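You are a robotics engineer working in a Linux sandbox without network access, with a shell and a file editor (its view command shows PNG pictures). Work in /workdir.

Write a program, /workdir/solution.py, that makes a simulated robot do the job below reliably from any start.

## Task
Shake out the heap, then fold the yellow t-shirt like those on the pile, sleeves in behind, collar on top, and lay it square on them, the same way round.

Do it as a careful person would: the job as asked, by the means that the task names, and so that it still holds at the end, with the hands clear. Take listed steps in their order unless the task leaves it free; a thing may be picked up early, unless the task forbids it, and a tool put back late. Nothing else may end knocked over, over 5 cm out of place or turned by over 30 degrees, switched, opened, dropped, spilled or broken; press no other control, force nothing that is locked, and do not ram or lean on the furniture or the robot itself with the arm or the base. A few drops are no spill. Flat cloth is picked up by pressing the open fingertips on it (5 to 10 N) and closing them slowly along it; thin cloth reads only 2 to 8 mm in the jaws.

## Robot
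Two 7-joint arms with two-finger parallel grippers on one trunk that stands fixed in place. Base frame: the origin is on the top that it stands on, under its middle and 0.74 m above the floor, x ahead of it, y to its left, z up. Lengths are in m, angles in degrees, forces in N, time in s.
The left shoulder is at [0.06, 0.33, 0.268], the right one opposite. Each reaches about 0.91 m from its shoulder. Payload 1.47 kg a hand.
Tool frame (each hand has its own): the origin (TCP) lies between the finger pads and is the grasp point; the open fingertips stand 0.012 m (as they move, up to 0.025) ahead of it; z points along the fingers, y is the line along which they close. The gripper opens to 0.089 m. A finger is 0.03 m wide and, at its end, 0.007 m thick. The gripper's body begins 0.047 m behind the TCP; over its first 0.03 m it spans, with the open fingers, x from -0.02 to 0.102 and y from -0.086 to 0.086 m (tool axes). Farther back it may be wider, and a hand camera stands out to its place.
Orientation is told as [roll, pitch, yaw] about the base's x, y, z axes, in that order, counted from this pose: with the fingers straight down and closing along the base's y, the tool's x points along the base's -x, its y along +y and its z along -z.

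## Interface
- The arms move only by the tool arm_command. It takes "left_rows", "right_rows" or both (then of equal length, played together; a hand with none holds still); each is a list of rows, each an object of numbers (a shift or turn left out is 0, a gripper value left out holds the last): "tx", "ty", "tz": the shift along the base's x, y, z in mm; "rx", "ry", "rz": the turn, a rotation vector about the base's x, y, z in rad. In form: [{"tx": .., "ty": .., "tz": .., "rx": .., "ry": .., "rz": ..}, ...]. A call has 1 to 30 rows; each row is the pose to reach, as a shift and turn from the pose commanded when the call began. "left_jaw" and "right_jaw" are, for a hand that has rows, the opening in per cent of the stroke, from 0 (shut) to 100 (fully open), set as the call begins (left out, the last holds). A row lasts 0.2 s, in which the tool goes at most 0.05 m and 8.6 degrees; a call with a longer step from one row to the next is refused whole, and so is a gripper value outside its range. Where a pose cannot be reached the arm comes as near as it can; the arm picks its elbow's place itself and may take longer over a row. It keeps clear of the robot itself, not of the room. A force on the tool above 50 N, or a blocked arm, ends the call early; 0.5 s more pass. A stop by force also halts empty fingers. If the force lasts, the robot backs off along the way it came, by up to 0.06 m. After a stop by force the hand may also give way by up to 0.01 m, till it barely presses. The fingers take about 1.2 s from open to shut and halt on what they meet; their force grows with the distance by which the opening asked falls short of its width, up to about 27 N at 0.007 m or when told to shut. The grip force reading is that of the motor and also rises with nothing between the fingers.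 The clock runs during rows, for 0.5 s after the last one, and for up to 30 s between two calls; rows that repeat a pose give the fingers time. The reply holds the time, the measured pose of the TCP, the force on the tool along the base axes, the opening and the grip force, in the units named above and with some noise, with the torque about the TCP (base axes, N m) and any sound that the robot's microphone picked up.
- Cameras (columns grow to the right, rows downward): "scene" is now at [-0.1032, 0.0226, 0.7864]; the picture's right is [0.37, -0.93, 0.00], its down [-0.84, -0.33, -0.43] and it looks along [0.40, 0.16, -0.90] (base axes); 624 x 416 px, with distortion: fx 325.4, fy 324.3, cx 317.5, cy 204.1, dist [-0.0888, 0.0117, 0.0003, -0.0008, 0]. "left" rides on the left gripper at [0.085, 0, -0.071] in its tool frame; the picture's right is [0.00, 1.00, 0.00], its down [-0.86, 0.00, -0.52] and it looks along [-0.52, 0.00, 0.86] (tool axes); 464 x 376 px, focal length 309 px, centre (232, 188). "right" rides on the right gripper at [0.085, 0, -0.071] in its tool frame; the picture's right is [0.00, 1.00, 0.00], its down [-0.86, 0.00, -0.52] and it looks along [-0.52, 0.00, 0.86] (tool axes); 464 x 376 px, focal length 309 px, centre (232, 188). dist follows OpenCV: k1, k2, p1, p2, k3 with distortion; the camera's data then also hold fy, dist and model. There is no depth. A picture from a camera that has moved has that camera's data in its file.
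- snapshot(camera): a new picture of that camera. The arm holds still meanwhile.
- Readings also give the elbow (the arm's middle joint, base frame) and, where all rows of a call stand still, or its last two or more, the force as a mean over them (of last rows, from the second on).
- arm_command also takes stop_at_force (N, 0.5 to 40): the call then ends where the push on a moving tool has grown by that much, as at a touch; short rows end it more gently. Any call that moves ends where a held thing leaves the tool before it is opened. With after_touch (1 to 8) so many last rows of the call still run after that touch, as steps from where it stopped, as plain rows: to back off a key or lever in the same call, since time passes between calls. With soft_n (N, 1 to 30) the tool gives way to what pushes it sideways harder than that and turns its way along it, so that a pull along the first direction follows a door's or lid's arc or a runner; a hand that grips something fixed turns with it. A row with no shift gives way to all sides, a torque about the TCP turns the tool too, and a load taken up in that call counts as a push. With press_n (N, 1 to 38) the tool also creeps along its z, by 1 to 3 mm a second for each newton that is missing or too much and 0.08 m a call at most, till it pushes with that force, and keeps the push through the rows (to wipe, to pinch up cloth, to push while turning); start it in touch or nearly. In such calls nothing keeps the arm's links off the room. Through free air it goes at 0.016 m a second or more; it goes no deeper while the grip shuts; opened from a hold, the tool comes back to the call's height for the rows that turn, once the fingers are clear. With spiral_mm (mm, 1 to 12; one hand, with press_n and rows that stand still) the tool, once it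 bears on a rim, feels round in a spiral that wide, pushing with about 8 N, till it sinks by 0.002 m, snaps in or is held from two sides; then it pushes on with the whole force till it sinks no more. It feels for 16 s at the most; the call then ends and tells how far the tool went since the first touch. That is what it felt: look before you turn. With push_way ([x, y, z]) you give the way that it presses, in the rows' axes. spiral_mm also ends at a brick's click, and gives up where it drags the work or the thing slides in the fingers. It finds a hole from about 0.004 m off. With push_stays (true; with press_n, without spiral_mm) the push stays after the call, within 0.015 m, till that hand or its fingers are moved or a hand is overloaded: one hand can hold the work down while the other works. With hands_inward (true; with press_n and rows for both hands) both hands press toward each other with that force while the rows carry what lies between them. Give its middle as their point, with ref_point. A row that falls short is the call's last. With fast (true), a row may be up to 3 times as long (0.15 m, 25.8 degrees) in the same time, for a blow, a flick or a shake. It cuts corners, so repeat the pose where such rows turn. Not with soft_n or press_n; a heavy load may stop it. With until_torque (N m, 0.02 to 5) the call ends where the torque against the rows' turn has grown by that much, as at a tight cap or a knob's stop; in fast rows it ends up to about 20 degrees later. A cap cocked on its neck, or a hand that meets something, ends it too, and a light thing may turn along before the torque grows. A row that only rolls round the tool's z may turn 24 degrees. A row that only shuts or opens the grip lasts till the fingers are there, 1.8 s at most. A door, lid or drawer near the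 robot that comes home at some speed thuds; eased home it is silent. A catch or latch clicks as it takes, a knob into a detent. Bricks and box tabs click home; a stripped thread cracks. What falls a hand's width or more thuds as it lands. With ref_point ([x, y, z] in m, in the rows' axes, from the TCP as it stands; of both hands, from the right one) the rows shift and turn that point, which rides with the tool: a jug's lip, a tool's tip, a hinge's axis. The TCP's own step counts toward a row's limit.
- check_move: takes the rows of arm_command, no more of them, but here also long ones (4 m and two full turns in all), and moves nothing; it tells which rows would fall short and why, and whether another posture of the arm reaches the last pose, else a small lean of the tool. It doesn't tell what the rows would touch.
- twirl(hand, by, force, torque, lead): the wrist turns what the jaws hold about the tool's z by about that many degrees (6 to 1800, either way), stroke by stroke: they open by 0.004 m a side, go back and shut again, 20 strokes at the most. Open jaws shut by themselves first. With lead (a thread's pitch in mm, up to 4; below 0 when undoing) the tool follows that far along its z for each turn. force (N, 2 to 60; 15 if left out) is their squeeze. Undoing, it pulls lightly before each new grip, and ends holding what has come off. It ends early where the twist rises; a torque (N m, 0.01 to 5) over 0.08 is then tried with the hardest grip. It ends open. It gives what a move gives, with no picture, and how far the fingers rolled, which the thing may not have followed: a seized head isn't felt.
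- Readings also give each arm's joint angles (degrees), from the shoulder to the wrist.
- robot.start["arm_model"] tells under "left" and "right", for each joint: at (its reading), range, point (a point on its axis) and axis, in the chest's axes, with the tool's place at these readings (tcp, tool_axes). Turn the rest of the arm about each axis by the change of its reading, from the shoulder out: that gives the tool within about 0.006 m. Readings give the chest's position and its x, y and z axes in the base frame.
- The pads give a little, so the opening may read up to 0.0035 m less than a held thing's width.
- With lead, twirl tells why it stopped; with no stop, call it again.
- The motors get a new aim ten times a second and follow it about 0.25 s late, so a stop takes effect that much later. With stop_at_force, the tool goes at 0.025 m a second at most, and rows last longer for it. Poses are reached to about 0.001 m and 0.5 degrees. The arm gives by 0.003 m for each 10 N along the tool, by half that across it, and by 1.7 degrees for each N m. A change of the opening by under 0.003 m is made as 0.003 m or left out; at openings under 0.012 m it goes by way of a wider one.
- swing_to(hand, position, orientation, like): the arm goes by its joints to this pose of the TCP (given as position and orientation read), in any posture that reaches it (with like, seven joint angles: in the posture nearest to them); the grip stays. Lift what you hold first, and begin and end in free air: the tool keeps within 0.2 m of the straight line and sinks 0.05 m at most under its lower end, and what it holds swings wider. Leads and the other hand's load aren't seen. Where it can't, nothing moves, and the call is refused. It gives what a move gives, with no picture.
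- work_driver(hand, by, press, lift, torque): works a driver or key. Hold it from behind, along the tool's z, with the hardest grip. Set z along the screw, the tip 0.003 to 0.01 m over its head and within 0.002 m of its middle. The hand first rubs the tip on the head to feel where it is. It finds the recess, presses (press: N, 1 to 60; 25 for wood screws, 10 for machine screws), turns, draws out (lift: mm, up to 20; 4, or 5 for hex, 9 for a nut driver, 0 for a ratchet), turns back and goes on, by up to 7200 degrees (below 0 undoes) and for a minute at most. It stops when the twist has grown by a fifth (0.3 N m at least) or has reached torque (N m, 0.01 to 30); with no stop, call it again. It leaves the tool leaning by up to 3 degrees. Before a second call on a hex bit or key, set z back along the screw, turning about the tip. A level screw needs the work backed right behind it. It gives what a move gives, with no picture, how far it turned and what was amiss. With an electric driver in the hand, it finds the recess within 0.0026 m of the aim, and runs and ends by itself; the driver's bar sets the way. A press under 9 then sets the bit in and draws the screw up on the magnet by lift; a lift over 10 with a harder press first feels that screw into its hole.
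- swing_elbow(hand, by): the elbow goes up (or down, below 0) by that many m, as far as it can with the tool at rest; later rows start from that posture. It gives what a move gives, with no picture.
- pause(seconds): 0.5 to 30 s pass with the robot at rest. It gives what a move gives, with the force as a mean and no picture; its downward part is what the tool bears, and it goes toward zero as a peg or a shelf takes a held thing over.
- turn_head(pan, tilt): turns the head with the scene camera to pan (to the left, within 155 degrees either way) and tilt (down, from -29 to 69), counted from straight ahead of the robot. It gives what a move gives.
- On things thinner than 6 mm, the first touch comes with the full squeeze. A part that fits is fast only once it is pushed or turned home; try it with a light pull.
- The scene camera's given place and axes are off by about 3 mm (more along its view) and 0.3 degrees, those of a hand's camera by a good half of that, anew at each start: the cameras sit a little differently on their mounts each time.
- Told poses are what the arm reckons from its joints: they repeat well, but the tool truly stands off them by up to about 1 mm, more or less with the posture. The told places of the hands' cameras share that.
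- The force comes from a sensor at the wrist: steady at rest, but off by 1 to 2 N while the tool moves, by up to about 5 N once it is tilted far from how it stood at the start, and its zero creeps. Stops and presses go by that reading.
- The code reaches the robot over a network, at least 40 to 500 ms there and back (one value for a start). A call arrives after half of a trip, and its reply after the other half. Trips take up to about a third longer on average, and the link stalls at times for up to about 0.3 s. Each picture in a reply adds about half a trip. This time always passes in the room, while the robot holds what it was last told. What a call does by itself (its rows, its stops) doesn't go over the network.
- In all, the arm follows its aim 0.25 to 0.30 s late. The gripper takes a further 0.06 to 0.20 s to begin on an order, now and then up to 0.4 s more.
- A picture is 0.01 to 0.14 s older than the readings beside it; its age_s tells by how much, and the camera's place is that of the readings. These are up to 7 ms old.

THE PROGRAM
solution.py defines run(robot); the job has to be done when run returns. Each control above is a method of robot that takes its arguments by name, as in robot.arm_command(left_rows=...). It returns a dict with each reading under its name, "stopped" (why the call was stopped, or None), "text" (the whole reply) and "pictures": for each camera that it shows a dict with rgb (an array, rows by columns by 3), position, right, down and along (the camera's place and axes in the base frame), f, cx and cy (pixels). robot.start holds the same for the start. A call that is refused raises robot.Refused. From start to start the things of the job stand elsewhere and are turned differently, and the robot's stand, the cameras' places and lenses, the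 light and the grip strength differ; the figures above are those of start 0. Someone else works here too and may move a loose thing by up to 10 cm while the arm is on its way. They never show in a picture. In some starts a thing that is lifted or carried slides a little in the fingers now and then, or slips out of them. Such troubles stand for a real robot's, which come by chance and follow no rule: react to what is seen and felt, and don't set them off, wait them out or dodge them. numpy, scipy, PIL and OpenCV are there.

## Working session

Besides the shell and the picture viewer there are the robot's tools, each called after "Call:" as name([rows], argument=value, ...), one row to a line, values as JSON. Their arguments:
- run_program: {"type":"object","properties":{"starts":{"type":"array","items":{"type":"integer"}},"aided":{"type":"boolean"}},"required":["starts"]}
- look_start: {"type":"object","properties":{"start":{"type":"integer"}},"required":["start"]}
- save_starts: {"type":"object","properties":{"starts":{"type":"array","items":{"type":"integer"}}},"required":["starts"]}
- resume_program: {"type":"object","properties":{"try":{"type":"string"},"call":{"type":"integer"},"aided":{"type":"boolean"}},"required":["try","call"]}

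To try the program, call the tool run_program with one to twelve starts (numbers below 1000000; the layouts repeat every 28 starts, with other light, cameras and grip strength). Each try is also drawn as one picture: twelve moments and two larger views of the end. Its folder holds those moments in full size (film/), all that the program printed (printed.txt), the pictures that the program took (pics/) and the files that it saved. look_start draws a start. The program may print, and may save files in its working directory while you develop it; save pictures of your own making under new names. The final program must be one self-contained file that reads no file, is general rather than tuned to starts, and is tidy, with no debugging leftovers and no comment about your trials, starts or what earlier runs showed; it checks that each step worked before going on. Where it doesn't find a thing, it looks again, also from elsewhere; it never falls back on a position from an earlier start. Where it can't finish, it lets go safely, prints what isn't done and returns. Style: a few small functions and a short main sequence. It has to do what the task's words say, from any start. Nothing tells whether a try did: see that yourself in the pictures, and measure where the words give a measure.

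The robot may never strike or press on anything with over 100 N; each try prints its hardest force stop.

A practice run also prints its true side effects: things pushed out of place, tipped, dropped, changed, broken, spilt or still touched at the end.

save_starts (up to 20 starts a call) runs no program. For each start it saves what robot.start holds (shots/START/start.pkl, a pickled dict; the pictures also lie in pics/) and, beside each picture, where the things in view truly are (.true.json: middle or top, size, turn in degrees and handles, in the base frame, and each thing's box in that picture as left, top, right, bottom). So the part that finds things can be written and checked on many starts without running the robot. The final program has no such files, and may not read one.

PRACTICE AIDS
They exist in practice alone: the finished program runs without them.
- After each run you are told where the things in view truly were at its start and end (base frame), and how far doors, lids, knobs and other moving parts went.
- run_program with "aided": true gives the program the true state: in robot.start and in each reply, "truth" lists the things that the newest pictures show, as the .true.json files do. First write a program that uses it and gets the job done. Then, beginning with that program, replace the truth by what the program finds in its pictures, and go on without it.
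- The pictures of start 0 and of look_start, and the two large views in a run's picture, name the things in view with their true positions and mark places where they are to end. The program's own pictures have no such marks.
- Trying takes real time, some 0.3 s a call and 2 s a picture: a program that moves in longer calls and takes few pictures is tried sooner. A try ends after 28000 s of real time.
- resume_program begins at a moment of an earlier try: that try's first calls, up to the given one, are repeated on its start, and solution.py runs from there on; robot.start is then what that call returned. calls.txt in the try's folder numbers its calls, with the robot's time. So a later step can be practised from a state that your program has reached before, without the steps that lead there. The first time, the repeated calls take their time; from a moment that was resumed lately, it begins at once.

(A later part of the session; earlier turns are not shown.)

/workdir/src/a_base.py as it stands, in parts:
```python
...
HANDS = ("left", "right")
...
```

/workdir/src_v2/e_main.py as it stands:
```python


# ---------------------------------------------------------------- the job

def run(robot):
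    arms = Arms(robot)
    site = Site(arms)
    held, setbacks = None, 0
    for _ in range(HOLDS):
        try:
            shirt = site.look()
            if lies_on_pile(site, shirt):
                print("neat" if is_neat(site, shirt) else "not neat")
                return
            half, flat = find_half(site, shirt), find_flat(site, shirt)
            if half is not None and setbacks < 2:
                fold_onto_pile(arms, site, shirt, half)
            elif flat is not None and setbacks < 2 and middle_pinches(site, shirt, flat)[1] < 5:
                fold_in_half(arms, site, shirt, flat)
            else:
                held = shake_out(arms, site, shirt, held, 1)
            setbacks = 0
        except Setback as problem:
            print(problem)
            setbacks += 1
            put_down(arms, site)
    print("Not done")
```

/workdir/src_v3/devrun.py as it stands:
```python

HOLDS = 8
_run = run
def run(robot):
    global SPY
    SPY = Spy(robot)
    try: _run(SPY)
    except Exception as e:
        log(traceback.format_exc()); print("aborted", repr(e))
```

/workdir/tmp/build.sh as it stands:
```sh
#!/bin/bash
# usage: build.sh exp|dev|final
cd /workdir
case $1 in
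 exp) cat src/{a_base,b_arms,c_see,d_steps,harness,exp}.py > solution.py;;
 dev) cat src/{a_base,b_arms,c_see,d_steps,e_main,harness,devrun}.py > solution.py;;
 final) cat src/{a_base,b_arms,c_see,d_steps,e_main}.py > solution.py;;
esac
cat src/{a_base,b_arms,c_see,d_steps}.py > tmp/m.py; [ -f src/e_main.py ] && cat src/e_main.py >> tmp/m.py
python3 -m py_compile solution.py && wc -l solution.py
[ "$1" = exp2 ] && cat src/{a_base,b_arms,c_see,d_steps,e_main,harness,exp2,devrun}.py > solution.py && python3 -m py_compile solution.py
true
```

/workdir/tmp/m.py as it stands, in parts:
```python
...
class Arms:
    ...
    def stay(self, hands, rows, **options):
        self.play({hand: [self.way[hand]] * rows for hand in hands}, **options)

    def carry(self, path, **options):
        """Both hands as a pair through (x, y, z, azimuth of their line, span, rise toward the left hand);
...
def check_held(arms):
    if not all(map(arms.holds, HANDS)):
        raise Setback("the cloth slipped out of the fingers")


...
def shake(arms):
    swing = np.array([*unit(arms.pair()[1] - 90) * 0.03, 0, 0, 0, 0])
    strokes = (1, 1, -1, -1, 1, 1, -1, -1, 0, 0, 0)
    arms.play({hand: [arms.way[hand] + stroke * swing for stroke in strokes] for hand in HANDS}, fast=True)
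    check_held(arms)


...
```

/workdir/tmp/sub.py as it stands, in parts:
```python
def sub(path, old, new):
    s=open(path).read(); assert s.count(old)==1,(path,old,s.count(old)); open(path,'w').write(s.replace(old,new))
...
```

```bash
cd /workdir && cat src/d_steps.py src/e_main.py src/devrun.py
```

```text
# ---------------------------------------------------------------- holding and laying

def plan_lay(site, span, hang, options, folded=False, angle_cost=lambda angle: 0):
    """Where to lay cloth that hangs from the hands: the pose at which they end, facing away from the robot,
    and the sense in which they get there. Each option is a sense and the spots that are to be pinched next.
    Folded cloth has to lie level and be let go right at the table."""
    lying = site.cloth_cost + folded * 400 * site.drape
    ending = lack(site.from_edge, 0, 0.04) + folded * lack(site.from_pile, 0.075, 0.012).clip(max=12)
    plans = []
    for sense, next_spots in options:
        covered = lattice(-sense * np.linspace(0, hang, 7), np.linspace(-0.17, 0.17, 9))
        terms = [(lying, covered), (10 * site.drape, covered[-2:]),
                 (ending, lattice([0], np.linspace(-span, span, 9) / 2))]
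        for hand, spots in zip(HANDS, next_spots):
            track = lattice(-sense * np.linspace(-0.03, hang, 6), [SIDE[hand] * span / 2])
            terms += [(site.pinch_cost[hand], spots), (2 * site.hand_cost[hand], track)]
        pose, cost = cheapest_pose(terms, (0.4, 0.0), 0.36, 0.01, np.arange(-70, 71, 5),
                                   lambda angle: 0.15 * (angle / 60) ** 4 + angle_cost(angle))
        plans.append((cost, pose, sense))
    return min(plans, key=lambda plan: plan[0])[1:]


def hover_over(arms, pinches, line, ends):
    """Bring the hands above their pinches, turned so that the wrists can follow the pair to this line
    and over these ends, and so that the cameras are out of the way."""
    left, right = (pinches[hand][:2] for hand in HANDS)
    turning = line - 90 - wrap(azimuth(left - right) - 90)

    def strain(hand, turn):
        start = wrist_turn(hand, pinches[hand], turn)
        bearings = [azimuth(end + SIDE[hand] * unit(line) * length(left - right) / 2 - SHOULDER[hand][:2])
                    for end in ends]
        most = max(abs(start), *(abs(start + turning + wrap(turn - start - bearing)) for bearing in bearings))
        camera = pinches[hand][:2] + 0.1 * unit(turn)
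        crowded = min(length(camera - (left + right) / 2) + 0.05, length(camera)) < 0.1
        return most + 60 * crowded + 1000 * (most > 168)

    choices = product(*(pinches[hand][2] + np.array([90, -90]) for hand in HANDS))
    for turns in sorted(choices, key=lambda turns: sum(map(strain, HANDS, turns))):
        if sum(map(strain, HANDS, turns)) < 1000 and all(
                arms.swing(hand, [*pinches[hand][:2], HOVER, turn, 0, 0])
                and arms.can_reach(hand, [*pinches[hand][:2], 0.005, turn, 0, 0]) for hand, turn in zip(HANDS, turns)):
            return
        arms.park()
    raise Setback("the hands cannot get to the cloth")


def pinch(arms, site, shirt, spots, opening, two_layers=None):
    """Press the open fingertips on the cloth and close them along it, again if they catch too little.
    One hand may be named that has to catch two layers."""
    for tries_left in (2, 1, 0):
        heights = {hand: at(site.floor, spot) + 0.008 for hand, spot in spots.items()}
        arms.move({hand: [*spot, heights[hand]] for hand, spot in spots.items()}, jaw=opening)
        arms.stay(spots, 7 if max(heights.values()) < 0.025 else 24, press_n=8)
        arms.stay(spots, 4, jaw=0, press_n=8)
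        thin = tries_left and two_layers in spots and arms.reading[two_layers + "_finger_gap"] < 0.0042
        spots = {hand: spot + 0.006 * unit(azimuth(centre_of(shirt.mask) - spot)) for hand, spot in spots.items()
                 if not arms.holds(hand) or (thin and hand == two_layers)}
        if not spots:
            return
        arms.stay(spots, 1, jaw=opening)
        arms.shift(spots, [0, 0, 0.04])
    raise Setback("the fingers did not catch the cloth")


def take(arms, site, shirt, pinches, line, ends, opening, two_layers=None):
    hover_over(arms, pinches, line, ends)
    site.check_unmoved()
    pinch(arms, site, shirt, {hand: pinches[hand][:2] for hand in HANDS}, opening, two_layers)


def check_held(arms):
    if not all(map(arms.holds, HANDS)):
        raise Setback("the cloth slipped out of the fingers")


def pull_taut(arms, most, force):
    """Draw the hands apart until the cloth between them pulls, then ease off."""
    check_held(arms)
    arms.raise_elbows()
    middle, line, span = arms.pair()
    if most > span:
        arms.carry([[*middle, line, most]], step=0.01, stop_at_force=force)
        middle, line, span = arms.pair()
        arms.carry([[*middle, line, span - 0.008]])


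def shake(arms):
    swing = np.array([*unit(arms.pair()[1] - 90) * 0.03, 0, 0, 0, 0])
    strokes = (1, 1, -1, -1, 1, 1, -1, -1, 0, 0, 0)
    arms.play({hand: [arms.way[hand] + stroke * swing for stroke in strokes] for hand in HANDS}, fast=True)
    check_held(arms)


def let_go(arms, way):
    """Open a little and stroke on, which lays the pinched ridges flat, then rise."""
    arms.stay(HANDS, 1, jaw=25)
    arms.shift(HANDS, [*way * 0.035, 0], step=0.015)
    arms.shift(HANDS, [0, 0, 0.04], step=0.02)
    withdraw(arms, HANDS)


def withdraw(arms, hands):
    """Open the fingers wide and rise clear of everything, as far as the arms can."""
    with suppress(Setback):
        arms.move({hand: [*arms.way[hand][:2], max(arms.way[hand][2], HOVER)] for hand in hands}, jaw=100)


def lay(arms, site, pose, sense, hang):
    """Let the lower edge touch down and draw the hands down and away from it, toward the pose.
    Each hand keeps clear of what lies under its half of the cloth."""
    middle, _, span = arms.pair()
    along = -sense * np.linspace(hang, 0, int(hang / 0.005))
    swept = place(pose, lattice(along, np.linspace(span / 2, -span / 2, 16))).reshape(len(along), 2, 8, 2)
    ground, floor = (at(chart, swept).max(axis=2) for chart in (site.drape, site.floor))
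    hanging = hang - np.r_[0, np.cumsum(np.hypot(np.diff(along), np.diff(ground.mean(axis=1))))]
    path = []
    for index in np.flatnonzero(hanging > -0.004)[::-6][::-1]:
        left, right = np.maximum(ground[index] + hanging[index] + min(hanging[index], 0.02), floor[index])
        path.append([*place(pose, (along[index], 0)), (left + right) / 2, pose[2] + 90,
                     span - 0.2 * abs(left - right), left - right])
    arms.carry([[*path[0][:2], max(middle[2], path[0][2]), pose[2] + 90], *path], step=0.045)
    check_held(arms)
    let_go(arms, sense * unit(pose[2]))


def draw_out(arms, site, hand):
    """Lay cloth that hangs from one hand down in a long strip across a free part of the table."""
    terms = [(site.pinch_cost[hand], lattice([-0.03, 0.03], [0.2 * side])) for hand, side in SIDE.items()]
    pose, _ = cheapest_pose([*terms, (site.cloth_cost, lattice([-0.06, 0.06], np.linspace(-0.2, 0.2, 9)))],
                            STAGE, 0.24, 0.02, np.arange(-60, 61, 10))
    start, end = place(pose, [(0, -0.15 * SIDE[hand]), (0, 0.21 * SIDE[hand])])
    arms.move({hand: [[*arms.way[hand][:2], HIGH], [*start, HIGH]]})
    arms.raise_elbows()
    arms.move({hand: [[*start, 0.38], [*end, at(site.floor, end) + 0.02]]})


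def put_down(arms, site):
    """Let go of whatever is held; cloth that hangs is first laid on the table."""
    arms.sync(HANDS)
    hanging = [hand for hand in HANDS if arms.holds(hand) and arms.way[hand][2] > 0.04]
    for hand in sorted(HANDS, key=lambda hand: hand in hanging[:1]):
        with suppress(Setback):
            if hand in hanging[:1]:
                draw_out(arms, site, hand)
        with suppress(Setback):
            arms.stay([hand], 1, jaw=max(40, min(arms.reading[hand + "_finger_gap"] * 1100, 100)))
            arms.shift([hand], [0, 0, 0.03])
        withdraw(arms, [hand])
        arms.park([hand])


def pluck(arms, site, shirt):
    """Take the shirt with one hand and draw it out, so that it leaves the pile and its corners come apart."""
    rim = GRID[np.abs(depth_inside(shirt.mask) - 0.014) < CELL]
    spot = rim[at(np.minimum(*site.pinch_cost.values()), rim).argmin()]
    if lies_on_pile(site, shirt):
        spot = place(site.pile, (0.04, 0))
    hand = min(HANDS, key=lambda hand: at(site.hand_cost[hand], spot))
    turn = closing_way(site, spot, azimuth(spot - SHOULDER[hand][:2]) + 90)[2] - 90
    if not arms.swing(hand, [*spot, HOVER, turn, 0, 0]):
        raise Setback("the hand cannot get to the cloth")
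    pinch(arms, site, shirt, {hand: spot}, 35)
    arms.shift([hand], [0, 0, 0.1])
    put_down(arms, site)


# ---------------------------------------------------------------- shaking out

def tips_of(mask):
    """The corners of the mask's outline and how pointed each is: 0 on a straight edge, 1 at a right angle."""
    border = GRID[tuple(contour_of(mask)[:, 0, ::-1].T)]
    walked = np.cumsum(length(border - np.roll(border, 1, axis=0)))
    sharpness = (0.52 - at(blur(mask, 0.016), border)) / 0.24
    tips = [sharpness.argmax()]
    for index in np.argsort(-sharpness):
        apart = np.abs(walked[tips] - walked[index])
        if sharpness[index] > 0.3 and (np.minimum(apart, walked[-1] - apart) > 0.058).all():
            tips.append(index)
    return border[tips], sharpness[tips]


def grain_of(shirt):
    """The way in which most of the cloth's folds run."""
    slope_x, slope_y = np.gradient(blur(np.log(shirt.view.sum(axis=-1) + 10), 0.002))
    slopes = (slope_x + 1j * slope_y)[depth_inside(shirt.mask) > 0.012]
    return 90 + np.angle(np.sum(slopes ** 2 / (np.abs(slopes) + 1e-9)), deg=True) / 2


def by_hands(site, first, second):
    """The two spots shared out between the hands, and what that costs."""
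    options = []
    for left, right in ((first, second), (second, first)):
        crossed = lack(-abs(wrap(azimuth(left[:2] - right[:2]) - 95)), -60, 40)
        cost = at(site.pinch_cost["left"], left[:2]) + at(site.pinch_cost["right"], right[:2]) + crossed
        options.append(({"left": left, "right": right}, float(cost)))
    return min(options, key=lambda option: option[1])


def hem_likeness(mask, first, second):
    """How well the cloth from these two tips inward fills a strip as wide as the hem, from 0 to 1."""
    span = length(first - second)
    edge = np.array([*(first + second) / 2, azimuth(first - second) + 90])
    points = lattice(np.arange(-0.035, 0.16, 0.01), np.arange(-0.07, span + 0.07, 0.01) - span / 2)
    strip = (points[..., 0] > 0) & (np.abs(points[..., 1]) < span / 2)
    cloth = at(mask, place(edge, points * (np.sign(local(edge, centre_of(mask))[0]), 1)))
    return (cloth & strip).sum() / (cloth | strip).sum() - 2 * max(abs(span - 0.3) - 0.03, 0)


def choose_corners(site, shirt, held, spread):
    """A spot at a corner for each hand, and whether these look like the hem's. Of a heap the pointed ends
    of its folds are taken. Once the shirt has hung open, the tips that hung lowest are true corners."""
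    tips, sharpness = tips_of(shirt.mask)
    drop = np.zeros(len(tips)) if held is None else np.abs(local([*held[0], azimuth(held[0] - held[1])], tips)[:, 1])
    kept = np.zeros(len(tips), bool) if held is None else length(tips[:, None] - held).min(axis=1) < 0.07
    trust = np.maximum(1 + (drop - drop.max()) / 0.1, 0.4 * kept)
    grain, options = grain_of(shirt), []
    for pair in map(list, combinations(range(len(tips)), 2)):
        between = np.subtract(*tips[pair])
        spots, cost = by_hands(site, *(centre_of(shirt.mask & (length(GRID - tip) < 0.028)) for tip in tips[pair]))
        if spread or drop.max() > 0.17:
            hem = hem_likeness(shirt.mask, *tips[pair])
            merit = (5 * max(hem, 0.5) + 0.5 * sharpness[pair].clip(max=1).sum() - 2 * abs(length(between) - WIDTH)
                     + (0 if spread else 1.5 * trust[pair].sum() - 9 * kept[pair].all()) - lack(-cost, -2, 2))
        else:
            hem, askew = 0, np.sin(np.radians(azimuth(between) - grain)) ** 12
            merit = (length(between) / WIDTH) ** 3 + 3 * sharpness[pair].clip(max=0.67).sum() - askew - lack(-cost, -9, 3)
        if length(between) > 0.19:
            options.append((merit, spots, hem > 0.75))
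    if not options:
        raise Setback("no two corners lie far enough apart")
    return max(options, key=lambda option: option[0])[1:]


def closing_way(site, spot, line):
    """The pinch at this spot: the fingers close along the line unless one would land on the pile."""
    terms = [(lack(site.from_pile, 0.04, 0.02), lattice([-0.025, 0.025], [-0.012, 0.012]))]
    return cheapest_pose(terms, spot, 0, 1, line + np.arange(-90, 90, 15),
                         lambda angle: 0.3 * np.sin(np.radians(angle - line)) ** 2)[0]


def shake_out(arms, site, shirt, held, spread, turn_over):
    """Lift the shirt by two corners, shake it and lay it down; gives where these corners now lie."""
    spots, is_hem = choose_corners(site, shirt, held, spread)
    between = spots["left"] - spots["right"]
    line, room = azimuth(between), between * max(0.177 / length(between) - 1, 0) / 2
    pinches = {hand: closing_way(site, spots[hand] + SIDE[hand] * room, line) for hand in HANDS}
    take(arms, site, shirt, pinches, 90, [STAGE], 35)
    middle, line, _ = arms.pair()
    toward = centre_of(shirt.mask) - middle[:2]
    arms.carry([[*middle[:2] + 0.6 * toward, 0.1 + length(toward), line], [*STAGE, HIGH, np.clip(line, 70, 110)]])
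    pull_taut(arms, 0.6, 2.0)
    shake(arms)
    span = arms.pair()[2]
    hang, senses = 0.26 if span > 0.37 else 0.4, [1, -1]
    if is_hem and span < 0.35:
        turning = np.sign(toward @ unit(line - 90))
        senses = [turning if turn_over else 1]
        next_spots = np.array([(0.165 - 0.02 * senses[0] * turning, 0.125)])
    elif 0.37 < span < 0.45:
        next_spots = np.array([(hang - 0.025, 0.11), (hang - 0.025, 0.19)])
    else:
        next_spots = np.array([(hang - 0.04, 0.06), (0, span / 2)])
    options = [(sense, [next_spots * (-sense, side) for side in SIDE.values()]) for sense in senses]
    pose, sense = plan_lay(site, span, hang, options)
    lay(arms, site, pose, sense, hang)
    return place(pose, [(0, span / 2), (0, -span / 2)])


# ---------------------------------------------------------------- folding

def find_flat(site, shirt):
    """The pose of the place for the fold across, pointing to the collar, if the shirt lies spread out face up;
    and whether it lies spread out face down instead."""
    if area_of(shirt.mask) < 0.62 * AREA:
        return None, False
    fits = []
    for scale in (0.85, 0.92, 0.99):
        pose, match = fit_outline(shirt.mask, [line * (scale, 1) for line in FLAT_OUTLINE], 0.064, site.table)
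        seam, clearness = find_seam(shirt.view, shirt.mask, pose, 0.22 * scale - 0.065)
        fits.append((clearness > 0.68, match, np.array([*place(pose, (seam[0] - SEAM_TO_FOLD, 0)), pose[2]])))
    face_up, match, flat = max(fits, key=lambda fit: fit[:2])
    if face_up and match > 0.45:
        return flat, False
    return None, match > 0.68 and area_of(shirt.mask) > 0.72 * AREA


def reach_over_pile(site, first, across):
    """How far the arms reach to lay a crease there, the first hand holding the collar's end."""
    return max(length(place(site.pile, (0.085 if hand == first else -0.1, across)) - SHOULDER[hand][:2])
               for hand in HANDS)


def collar_hand(site):
    """The hand that can best hold the collar's end while the shirt is laid across the pile."""
    def cost(hand):
        reach = max(reach_over_pile(site, hand, across) for across in (-CREASE, CREASE))
        return (wrap(site.pile[2] - 180 + 90 * SIDE[hand]) / 100) ** 4 + lack(-reach, -0.7, 0.14)
    return min(HANDS, key=cost)


def crease_sides(site):
    """The long sides of the pile on which the hands may end: the nearer one, and the other if it is in easy reach."""
    reach = {side: reach_over_pile(site, collar_hand(site), side * CREASE) for side in (-1, 1)}
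    return [side for side in reach if reach[side] < 0.7 or reach[side] <= reach[-side]]


def crease_spots(side, first, fold=0):
    """Where each hand holds a side crease of the shirt folded in half."""
    return np.array([(fold + (0.185 if hand == first else 0.012), side * CREASE) for hand in HANDS])


def middle_pinches(site, shirt, flat):
    """A pinch on the fold across near each side edge."""
    pinches = []
    for side, edge in zip((-1, 1), extent(shirt.mask, flat, 1, -0.03, 0.015)):
        spots = place(flat, [(0, side * across) for across in np.linspace(0.1, min(side * edge - 0.019, 0.143), 20)])
        pinches.append(np.array([*spots[max((at(site.from_edge, spots) > 0.028).sum() - 1, 0)], flat[2]]))
    return by_hands(site, *pinches)


def fold_in_half(arms, site, shirt, flat):
    """Lift the shirt by its middle and lay it down with the collar's half on top; gives the way to the collar."""
    pinches, _ = middle_pinches(site, shirt, flat)
    left, right = (pinches[hand][:2] for hand in HANDS)
    sense = -np.sign(unit(azimuth(left - right) - 90) @ unit(flat[2]))
    hang, first = 0.215, collar_hand(site)
    held_at = (0.03, local(flat, (left + right) / 2)[1])
    options = [(sense, -sense * (crease_spots(side, first) - held_at)) for side in crease_sides(site)]
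    pose, _ = plan_lay(site, length(left - right), hang, options, True,
                       lambda angle: (wrap(angle + 90 * sense + 90 * SIDE[first] - 90) / 85) ** 6)
    take(arms, site, shirt, pinches, pose[2] + 90, [pose[:2], place(pose, (-sense * hang, 0))], 50)
    middle, line, _ = arms.pair()
    arms.carry([[*middle[:2], hang + 0.1, line]], step=0.03)
    pull_taut(arms, WIDTH, 1.5)
    lay(arms, site, pose, sense, hang)
    return azimuth(-sense * unit(pose[2]))


def find_half(site, shirt, heading):
    """The pose of the fold below the collar, pointing to it, if the shirt lies in half with the collar on top."""
    if not 0.38 < area_of(shirt.mask) / AREA < 0.64:
        return None
    pose, match = fit_outline(shirt.mask, HALF_OUTLINE, 0.16, site.table, heading + np.arange(-40, 41, 4))
    seam, clearness = find_seam(shirt.view, shirt.mask, pose, SEAM_TO_FOLD)
    half = np.array([*place(pose, (0, seam[1] / 2)), pose[2]])
    fold, top = extent(shirt.mask, half, 0, 0, CREASE)
    return half if match > 0.5 and clearness > 0.65 and abs(top - fold - PILE_LENGTH) < 0.028 else None


def fold_onto_pile(arms, site, shirt, half):
    """Lift the half by one side crease, turn the other side under on the pile and lay the rest over it."""
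    site.measure_pile()
    first = collar_hand(site)
    side = min(crease_sides(site), key=lambda side: reach_over_pile(site, first, side * CREASE) + sum(
        at(site.pinch_cost[hand], spot) for hand, spot in zip(HANDS, place(half, crease_spots(side, first)))))
    spots = crease_spots(side, first, extent(shirt.mask, half, 0, side * CREASE, 0.02)[0])
    pinches = {hand: np.array([*place(half, spot), half[2] + 90]) for hand, spot in zip(HANDS, spots)}
    line = 90 + wrap(site.pile[2] + 90 * SIDE[first] - 180)
    offset = spots[:, 0].mean() - extent(shirt.mask, half, 0, 0, CREASE)[1] / 2 + 0.013

    def over(across, height, twist=0):
        return [*place(site.pile, (offset, side * across)), PILE_TOP + height, line - side * twist]

    path = [over(0.06, 0.35, 4), over(-0.097, 0.18, 4), over(0.048, 0.028), over(0.068, 0.018)]
    take(arms, site, shirt, pinches, line, [np.array(point[:2]) for point in path], 50, first)
    middle, start_line, _ = arms.pair()
    inward = -side * unit(half[2] + 90)
    arms.carry([[*middle[:2] + inward * 0.06, 0.2, start_line], [*middle[:2] + inward * 0.08, 0.41, start_line]],
               step=0.03)
    arms.raise_elbows()
    arms.carry(path[:1])
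    check_held(arms)
    arms.carry(path[1:], step=0.02)
    let_go(arms, side * unit(site.pile[2] + 90))


def lies_on_pile(site, shirt):
    return area_of(shirt.mask) < 0.42 * AREA and (site.from_pile[shirt.mask] < 0.04).mean() > 0.75


def is_neat(site, shirt):
    """Whether the shirt's edges follow those of the pile and its collar shows in the middle."""
    view = from_above(shirt.picture, PILE_TOP + 0.028)
    mask = filled(contour_of(is_yellow(view, site)))
    ends = [extent(mask, site.pile, 0, across, 0.02) / (PILE_LENGTH / 2) for across in (-0.045, 0.045)]
    sides = [extent(mask, site.pile, 1, along, 0.02) / (PILE_WIDTH / 2) for along in (-0.07, 0, 0.06)]
    error = max(np.abs(np.subtract(ends, (-1, 1))).max() * PILE_LENGTH, np.abs(np.subtract(sides, (-1, 1))).max() * PILE_WIDTH) / 2
    seam, clearness = find_seam(view, mask, site.pile, PILE_LENGTH / 2 - 0.07)
    return error < 0.027 and site.from_pile[mask].max() < 0.035 and clearness > 0.55 and abs(seam[1]) < 0.025


# ---------------------------------------------------------------- the job

def fold(arms, site):
    """Look, take the step that the shirt's state calls for, and look again; gives whether the job is done."""
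    held, heading, setbacks = None, None, 0
    for holds_left in range(HOLDS, -1, -1):
        try:
            shirt = site.look()
            if lies_on_pile(site, shirt) and is_neat(site, shirt):
                return True
            if holds_left < (8 if lies_on_pile(site, shirt) else 1):
                break
            half = None if heading is None else find_half(site, shirt, heading)
            flat, face_down = find_flat(site, shirt)
            if lies_on_pile(site, shirt) or setbacks >= 2:
                held, heading = None, None
                pluck(arms, site, shirt)
            elif half is not None:
                fold_onto_pile(arms, site, shirt, half)
            elif flat is not None and middle_pinches(site, shirt, flat)[1] < 5:
                held, heading = None, fold_in_half(arms, site, shirt, flat)
            else:
                held, heading = shake_out(arms, site, shirt, held, face_down or flat is not None, face_down), None
            setbacks = 0
        except Setback as problem:
            print("Trying again:", problem)
            setbacks += 1
            if any(map(arms.holds, HANDS)):
                held = None
            put_down(arms, site)
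    return False


def run(robot):
    arms = Arms(robot)
    try:
        site = Site(arms)
    except Setback as problem:
        print("Not done, the shirt is untouched:", problem)
        return
    if fold(arms, site):
        print("Done: the shirt lies folded on the pile.")
    else:
        print("Not done: the shirt does not lie neatly folded on the pile.")

HOLDS = 11
_run = run
def run(robot):
    global SPY
    SPY = Spy(robot)
    try: _run(SPY)
    except Exception as e:
        log(traceback.format_exc()); print("aborted", repr(e))
```

```bash
cd /workdir && cat src/harness.py src/exp2.py; cat tmp/sub.py; cat tmp/packets.py; cat tmp/t_corner.py; cat tmp/looks.py; cat tmp/seq.py; ls runs | sed 's/_start.*//' | uniq -c | tail -12; df -h /workdir | tail -1
```

```text
# ================================================================ practice harness
import os, time, pickle, traceback
LOG = open("log.txt", "w"); T0 = time.time(); START = int(os.getcwd().split("start")[-1]) if "start" in os.getcwd() else 0
class Spy:
    def __init__(s, r): s.r = r; s.start = r.start; s.Refused = r.Refused; s.t = 0; s.truth = r.start.get("truth"); s.n = 0; s.all = {}
    def __getattr__(s, name):
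        def call(**k):
            s.n += 1
            try: rep = getattr(s.r, name)(**k)
            except s.r.Refused as e:
                log("REFUSED", name, rnd(k) if name == "swing_to" else "", e); raise
            s.t = rep.get("time_s", s.t)
            if name == "snapshot" and rep.get("truth"):
                for t in rep["truth"]: s.all[t["name"]] = t
                s.truth = list(s.all.values())
            extra = [l for l in rep["text"].splitlines() if not l.startswith(("time_s", "left_", "right_", "chest", "head", "left joints", "right joints", "truth", "every row", "taken")) and "changed by as much" not in l]
            if extra and name != "snapshot": log("  TEXT", name, str(extra)[:400])
            return rep
        return call
SPY = None
def log(*a): print("[%d %.0f r%.0f]" % (SPY.n, SPY.t, time.time() - T0), *a, file=LOG, flush=True)
def rnd(v):
    if isinstance(v, dict): return {k: rnd(x) for k, x in v.items()}
    if isinstance(v, (list, tuple)): return [rnd(x) for x in v]
    if isinstance(v, (np.ndarray, float, np.floating)): return np.round(np.asarray(v, float), 3).tolist() if np.size(v) < 30 else "..."
    return v
def state(arms, tag):
    L = arms.reading
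    log(tag, *["%s %s gap=%.4f F=%s q=%s |" % (h[0], np.round(arms.way[h], 3).tolist(), L[h + "_finger_gap"], L[h + "_wrist_force"], np.round(L[h + "_joint angles"]).astype(int).tolist()) for h in HANDS])
def truth(name="yellow t-shirt"):
    for t in SPY.truth or []:
        if t["name"] == name: return t
def traced(name, before=False, after=False):
    f = globals()[name]
    def g(*a, **k):
        if before: state(a[0], "before " + name)
        r = f(*a, **k)
        if after: state(a[0], "after " + name)
        if not before and not after: log(name, "->", rnd(r))
        return r
    globals()[name] = g
for n in ("plan_lay", "find_flat", "find_half", "fit_outline", "find_seam", "middle_pinches", "choose_corners", "is_neat"): traced(n)
for n in ("pinch", "pull_taut"): traced(n, after=True)
for n in ("let_go", "put_down"): traced(n, before=True)
_re = Arms.raise_elbows
def raise_elbows(arms):
    q = [np.round(arms.reading[h + "_joint angles"][:4]).tolist() for h in HANDS]; _re(arms)
    p = [np.round(arms.reading[h + "_joint angles"][:4]).tolist() for h in HANDS]
    if p != q: log("elbows", q, p)
Arms.raise_elbows = raise_elbows
_stay = Arms.stay
def stay(arms, hands, rows, **k):
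    _stay(arms, hands, rows, **k)
    if k.get("jaw") == 0: log("closed", {h: (arms.reading[h + "_finger_gap"], round(arms.way[h][2], 3)) for h in hands})
Arms.stay = stay
_init = Setback.__init__
def init(self, *a): _init(self, *a); log("SETBACK", a, [f.name + ":%d" % f.lineno for f in traceback.extract_stack()[-7:-1]])
Setback.__init__ = init
LOOKS = []
_look = Site.look
def look(site, *a, **k):
    shirt = _look(site, *a, **k); t = truth()
    log("LOOK", len(LOOKS), "area %.2f" % (area_of(shirt.mask) / AREA), "pile", rnd(site.pile), {k: t[k] for k in ("top_z", "lies_open")} if t else "",
        [(u["name"].split()[-2][:4], u["centre"][:2], round(u["yaw"] + 90)) for u in SPY.truth or [] if u["name"] != "yellow t-shirt" and "yaw" in u])
    LOOKS.append(dict(shirt=np.packbits(shirt.mask), picture=dict(shirt.picture), truth=SPY.truth, pile=site.pile, table=np.packbits(site.table), call=SPY.n, pinches=None))
    pickle.dump(LOOKS, open("looks.pkl", "wb"))
    return shirt
Site.look = look
_take = take
def take(arms, site, shirt, pinches, *a, **k):
    log("TAKE", rnd(pinches), rnd(a[0])); LOOKS[-1]["pinches"] = pinches; LOOKS[-1]["pile2"] = site.pile; pickle.dump(LOOKS, open("looks.pkl", "wb"))
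    return _take(arms, site, shirt, pinches, *a, **k)

_cc = choose_corners
def choose_corners(site, shirt, held):
    if len(LOOKS) > 1 or not WRONG: return _cc(site, shirt, held)
    tips, sh = tips_of(shirt.mask); good = _cc(site, shirt, held)[0]; ops = []
    for a, b in combinations(tips, 2):
        spots, cost = by_hands(site, *(np.array([*centre_of(shirt.mask & (length(GRID - t) < 0.028)), 0.5]) for t in (a, b)))
        if length(a - b) > 0.19 and cost < 6 and max(min(length(spots[h][:2] - g[:2]) for g in good.values()) for h in HANDS) > 0.05: ops.append(spots)
    log("WRONG", len(ops))
    return (ops[START % len(ops)] if ops else good), False
_carry = Arms.carry
def carry(arms, path, **k):
    if k.get("step") == 0.02 and len(path) == 3:
        mode = ("same", "pull", "shake")[START % 3]; log("MODE", mode)
        top = [*arms.pair()[0], arms.pair()[1]]; P = np.array(path); out = unit(azimuth(P[0, :2] - P[2, :2]))
        if mode == "shake":
            shake(arms); arms.stay(HANDS, 8)
        else:
            Q = P.copy()
            if mode == "pull":
                Q[:2, :2] += out * 0.03; _carry(arms, [[*top[:2] + out * 0.03, *top[2:]]])
            _carry(arms, Q, **k)
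            _carry(arms, [[*P[2, :2] + out * 0.04, 0.17, P[2, 3]], [*P[2, :2] + out * 0.11, 0.3, P[2, 3]], [*P[2, :2] + out * 0.09, 0.42, P[2, 3]], top]); arms.stay(HANDS, 3)
    _carry(arms, path, **k)
Arms.carry = carry
WRONG = True
def sub(path, old, new):
    s=open(path).read(); assert s.count(old)==1,(path,old,s.count(old)); open(path,'w').write(s.replace(old,new))
def swap(path, start, end, new):
    s=open(path).read(); i=s.index(start); j=s.index(end,i+1) if end else len(s); open(path,'w').write(s[:i]+new+s[j:])
A,B,C,D,E,H='src/a_base.py','src/b_arms.py','src/c_see.py','src/d_steps.py','src/e_main.py','src/harness.py'
"""packets.py PATTERN: last look of each run in the true pile frame"""
import sys; sys.path.insert(0,'/workdir/tmp')
from t_see import *
ims=[]
for d in sorted(glob.glob('/workdir/runs/'+sys.argv[1])):
    try: Ls=pickle.load(open(d+'/looks.pkl','rb'))
    except Exception: continue
    for i,L in enumerate(Ls):
        s=site_from(L); sh=reshirt(L,s)
        if not lies_on_pile(s,sh): continue
        red=[t for t in (L['truth'] or []) if t['name'].startswith('folded red')]
        pose=np.array([*red[0]['centre'][:2],red[0]['yaw']+90]) if red else s.pile
        px=0.0008; N=390; a=(np.arange(N)-N/2)*px
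        pts=place(pose,np.stack(np.meshgrid(-a,-a,indexing='ij'),-1))
        v=from_above_pts(L['picture'],0.07,pts); v=v*200/np.percentile(v[150:240,150:240,0],60)
        im=np.ascontiguousarray(v.clip(0,255).astype(np.uint8)[...,::-1])
        P=lambda q:np.rint((N/2-np.asarray(q)/px)[...,::-1]).astype(np.int32)
        for g,col in ((0,(255,255,255)),(0.025,(255,0,0))): cv2.polylines(im,[P(np.array([(1,1),(1,-1),(-1,-1),(-1,1)])*(PILE_LENGTH/2+g,PILE_WIDTH/2+g))],True,col,1)
        txt=d.split('/')[-1].replace('start','')+':%d'%i
        if L['truth']:
            t=ty(L); txt+=' top%.3f '%t['top_z']+str(np.round(local(pose,t['centre'][:2]),3))
            for k,p in enumerate(t['own_corners']): cv2.circle(im,tuple(P(local(pose,p[:2])).tolist()),3,[(255,0,0),(255,160,0),(0,0,255),(160,0,255)][k],-1)
            cv2.circle(im,tuple(P(local(pose,t['neck'][:2])).tolist()),3,(0,0,0),-1)
        cv2.putText(im,txt,(3,13),0,0.48,(255,255,255),1); cv2.putText(im,'neat' if is_neat(s,sh) else 'NOT neat',(3,N-6),0,0.5,(255,255,255),1); ims.append(im)
W=min(5,len(ims)); ims+=[ims[0]*0]*(-len(ims)%W)
cv2.imwrite('/workdir/tmp/a.png',np.vstack([np.hstack(ims[i:i+W]) for i in range(0,len(ims),W)]))
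import sys; sys.path.insert(0,'/workdir/tmp')
from t_see import *
np.set_printoptions(suppress=True,precision=3,linewidth=200)
ims=[]
def rend(L,pose,side,z,N=260,px=0.0017,c=(0,0)):
    a=(np.arange(N)-N/2)*px
    pts=place(pose,np.stack(np.meshgrid(c[0]-a,-a*side,indexing='ij'),-1))
    v=from_above_pts(L['picture'],z,pts); v=v*200/np.percentile(v[N//2-30:N//2+30,N//2-30:N//2+30,0],60)
    return np.ascontiguousarray(v.clip(0,255).astype(np.uint8)[...,::-1]), lambda q:tuple(np.rint(N/2-(np.asarray(q)-c)*(1,side)/px)[::-1].astype(int).tolist())
for pat in sys.argv[1:]:
  for d in sorted(glob.glob('/workdir/runs/'+pat)):
    try: Ls=pickle.load(open(d+'/looks.pkl','rb'))
    except Exception: continue
    for i,L in enumerate(Ls[1:],1):
        s=site_from(L); sh=reshirt(L,s); H=Ls[i-1]
        if not lies_on_pile(s,sh) or not H['pinches']: continue
        s0=site_from(H); h0=reshirt(H,s0); P=np.array([H['pinches'][h][:2] for h in HANDS]); half=max((find_half(s0,h0,azimuth(P[0]-P[1])+k) for k in (0,180)),key=lambda h:h is not None)
        if half is None: continue
        q=local(half,P); q=q[np.argsort(q[:,0])]; side=np.sign(q[0,1])
        wf=extent(h0.mask,half,1,q[0,0]+0.01,0.01)*side
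        red=[t for t in (L['truth'] or []) if t['name'].startswith('folded red')]
        pose=np.array([*red[0]['centre'][:2],red[0]['yaw']+90]) if red else s.pile
        m=filled(contour_of(is_yellow(from_above(L['picture'],0.07),s)))
        E=np.array([np.sort(extent(m,pose,1,a,0.008)*side) for a in (-0.09,-0.04,0.02,0.07)])
        print(d[-12:].ljust(12),'side',side,'far len %.3f near %.3f'%(abs(q[0,1])-wf.min(),wf.max()-abs(q[0,1])),'far edge',E[:,0],'near edge',E[:,1],'ends',extent(m,pose,0,0.05*side,0.02),extent(m,pose,0,-0.05*side,0.02))
        a,PX=rend(H,half,side,0.01,c=(0.11,0))
        for p in q: cv2.circle(a,PX(p),3,(255,0,0),-1)
        b,PX=rend(L,pose,side,0.07,px=0.0011)
        cv2.polylines(b,[np.array([PX(np.array(k)*(PILE_LENGTH/2,PILE_WIDTH/2)) for k in((1,1),(1,-1),(-1,-1),(-1,1))])],True,(255,255,255),1)
        cv2.putText(a,d.split('/')[-1].replace('start',''),(3,13),0,0.48,(255,255,255),1)
        if L['truth']: cv2.putText(b,'top %.3f'%ty(L)['top_z'],(3,13),0,0.48,(255,255,255),1)
        ims.append(np.vstack([a[30:-30],b]))
W=min(7,len(ims)); ims+=[ims[0]*0]*(-len(ims)%W)
cv2.imwrite('/workdir/tmp/a.png',np.vstack([np.hstack(ims[i:i+W]) for i in range(0,len(ims),W)]))
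"""looks.py RUNDIR... : ortho views of every look, with mask, truth and pinches -> tmp/a.png"""
import sys,pickle; sys.path.insert(0,'/workdir/tmp')
from m import *
def unpack(b): return np.unpackbits(b)[:GRID.shape[0]*GRID.shape[1]].reshape(GRID.shape[:2])>0
def from_above_pts(picture,heights,points):
    rays = np.dstack([points, np.broadcast_to(heights, points.shape[:2])]) - picture["position"]
    ahead = np.maximum(rays @ picture["along"], 1e-3)
    x, y = rays @ picture["right"] / ahead, rays @ picture["down"] / ahead
    k1, k2, p1, p2, k3 = picture.get("dist", np.zeros(5)); r = np.minimum(x * x + y * y, 3); radial = 1 + k1 * r + k2 * r ** 2 + k3 * r ** 3
    column = picture["cx"] + picture["f"] * (x * radial + 2 * p1 * x * y + p2 * (r + 2 * x * x))
    row = picture["cy"] + picture.get("fy", picture["f"]) * (y * radial + p1 * (r + 2 * y * y) + 2 * p2 * x * y)
    return cv2.remap(picture["rgb"].astype(np.float32), column.astype(np.float32), row.astype(np.float32), cv2.INTER_LINEAR)
def tile(L,name,half=0.3,px=0.0022,centre=None,contour=True):
    sh=unpack(L['shirt']); c=centre_of(sh) if centre is None else centre
    n=int(2*half/px); a=(np.arange(n)-n/2)*px
    pts=np.stack(np.meshgrid(c[0]-a,c[1]-a,indexing='ij'),-1)
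    on=(np.abs(local(L['pile'],pts))-(PILE_LENGTH/2,PILE_WIDTH/2)).clip(0); h=PILE_TOP*np.clip(1-length(on)/0.04,0,1)+0.005
    im=np.ascontiguousarray(from_above_pts(L['picture'],h,pts).clip(0,255).astype(np.uint8)[...,::-1])
    P=lambda p:tuple(np.rint(((c-np.asarray(p)[:2])/px+n/2)[::-1]).astype(int).tolist())
    if contour:
        m=at(sh,pts).astype(np.uint8); cv2.drawContours(im,cv2.findContours(m,cv2.RETR_EXTERNAL,cv2.CHAIN_APPROX_NONE)[0],-1,(255,255,255),1)
    txt=name
    for t in L['truth'] or []:
        if t['name']=='yellow t-shirt':
            for i,p in enumerate(t['own_corners']): cv2.circle(im,P(p),3,[(255,0,0),(255,160,0),(0,0,255),(160,0,255)][i],-1)
            cv2.circle(im,P(t['neck']),3,(0,0,0),-1); txt+=' o%.2f'%t['lies_open']
    txt+=' a%.2f'%(area_of(sh)/AREA)
    for h,p in (L['pinches'] or {}).items(): cv2.line(im,P(p[:2]-unit(p[2])*0.022),P(p[:2]+unit(p[2])*0.022),(255,255,0) if h=='left' else (255,0,255),2)
    cv2.putText(im,txt,(3,12),0,0.42,(255,255,255),1)
    return im
if __name__=='__main__':
    rows=[]
    for d in sys.argv[1:]:
        try: Ls=pickle.load(open(d+'/looks.pkl','rb'))
        except Exception: continue
        rows.append([tile(L,d.split('/')[-1][-11:]+':%d'%i) for i,L in enumerate(Ls)])
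    w=min(max(map(len,rows)),7); out=[]
    for r in rows:
        for i in range(0,len(r),w):
            part=r[i:i+w]; out.append(np.hstack(part+[r[0]*0]*(w-len(part))))
    cv2.imwrite('/workdir/tmp/a.png',np.vstack(out))
"""seq.py PATTERN: per hold what was really taken (by the truth) and what came of it"""
import sys,re; sys.path.insert(0,'/workdir/tmp')
from t_flat import *
for pat in sys.argv[1:]:
  for d in sorted(glob.glob('/workdir/runs/'+pat)):
    Ls=pickle.load(open(d+'/looks.pkl','rb')); txt=open(d+'/log.txt').read().split(' LOOK ')[1:]; out=[]
    for i,(L,T) in enumerate(zip(Ls,txt)):
        s='%d:a%.0f'%(i,100*area_of(unpack(L['shirt']))/AREA)
        if L['pinches'] and L['truth'] and 'choose_corners' in T:
            t=ty(L); C=np.array([*t['own_corners'],t['neck']])[:,:2]; nm=[]
            for h in HANDS:
                dd=length(C-L['pinches'][h][:2]); nm.append(['H0','H1','S0','S1','N'][dd.argmin()] if dd.min()<0.055 else '?')
            s+=' '+'+'.join(nm)
        elif L['pinches']: s+=' CREASE' if re.search(r'find_half -> \[',T) else ' MID' if 'choose_corners' not in T else ' pair'
        if re.search(r'choose_corners.*True',T): s+='(hem)'
        if re.search(r'find_flat -> \[None, (np.)?True',T): s+='(down)'
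        g=re.search(r'after pull_taut l \[([^\]]*)\].*\| r \[([^\]]*)\]',T)
        if g and 'MID' not in s: s+=' %.2f'%length(np.subtract(*[list(map(float,g.group(k).split(',')[:2])) for k in (1,2)]))
        if 'SETBACK' in T: s+=' !'+re.search(r"SETBACK \('(.{18})",T).group(1)
        out.append(s)
    print(d.split('start')[-1],' | '.join(out))
      1 014
      1 015
     12 016
     12 017
      7 018
      6 019
      1 020
      8 021
     12 022
      8 023
     12 024
     12 025
/dev/vda        252G  3.2G   79G   4% /
```

```bash
cd /workdir && cp -r src src_v4 && cat > tmp/e1.py <<'EOF'
exec(open('tmp/sub.py').read())
sub(D,"""    arms.carry(path[:1])
    check_held(arms)
    arms.carry(path[1:], step=0.02)
""","""    arms.carry(path[:1])
    shake(arms)
    arms.stay(HANDS, 8)
    arms.carry(path[1:], step=0.02)
""")
EOF
python3 tmp/e1.py && bash tmp/build.sh dev
```

```text
1014 solution.py
```

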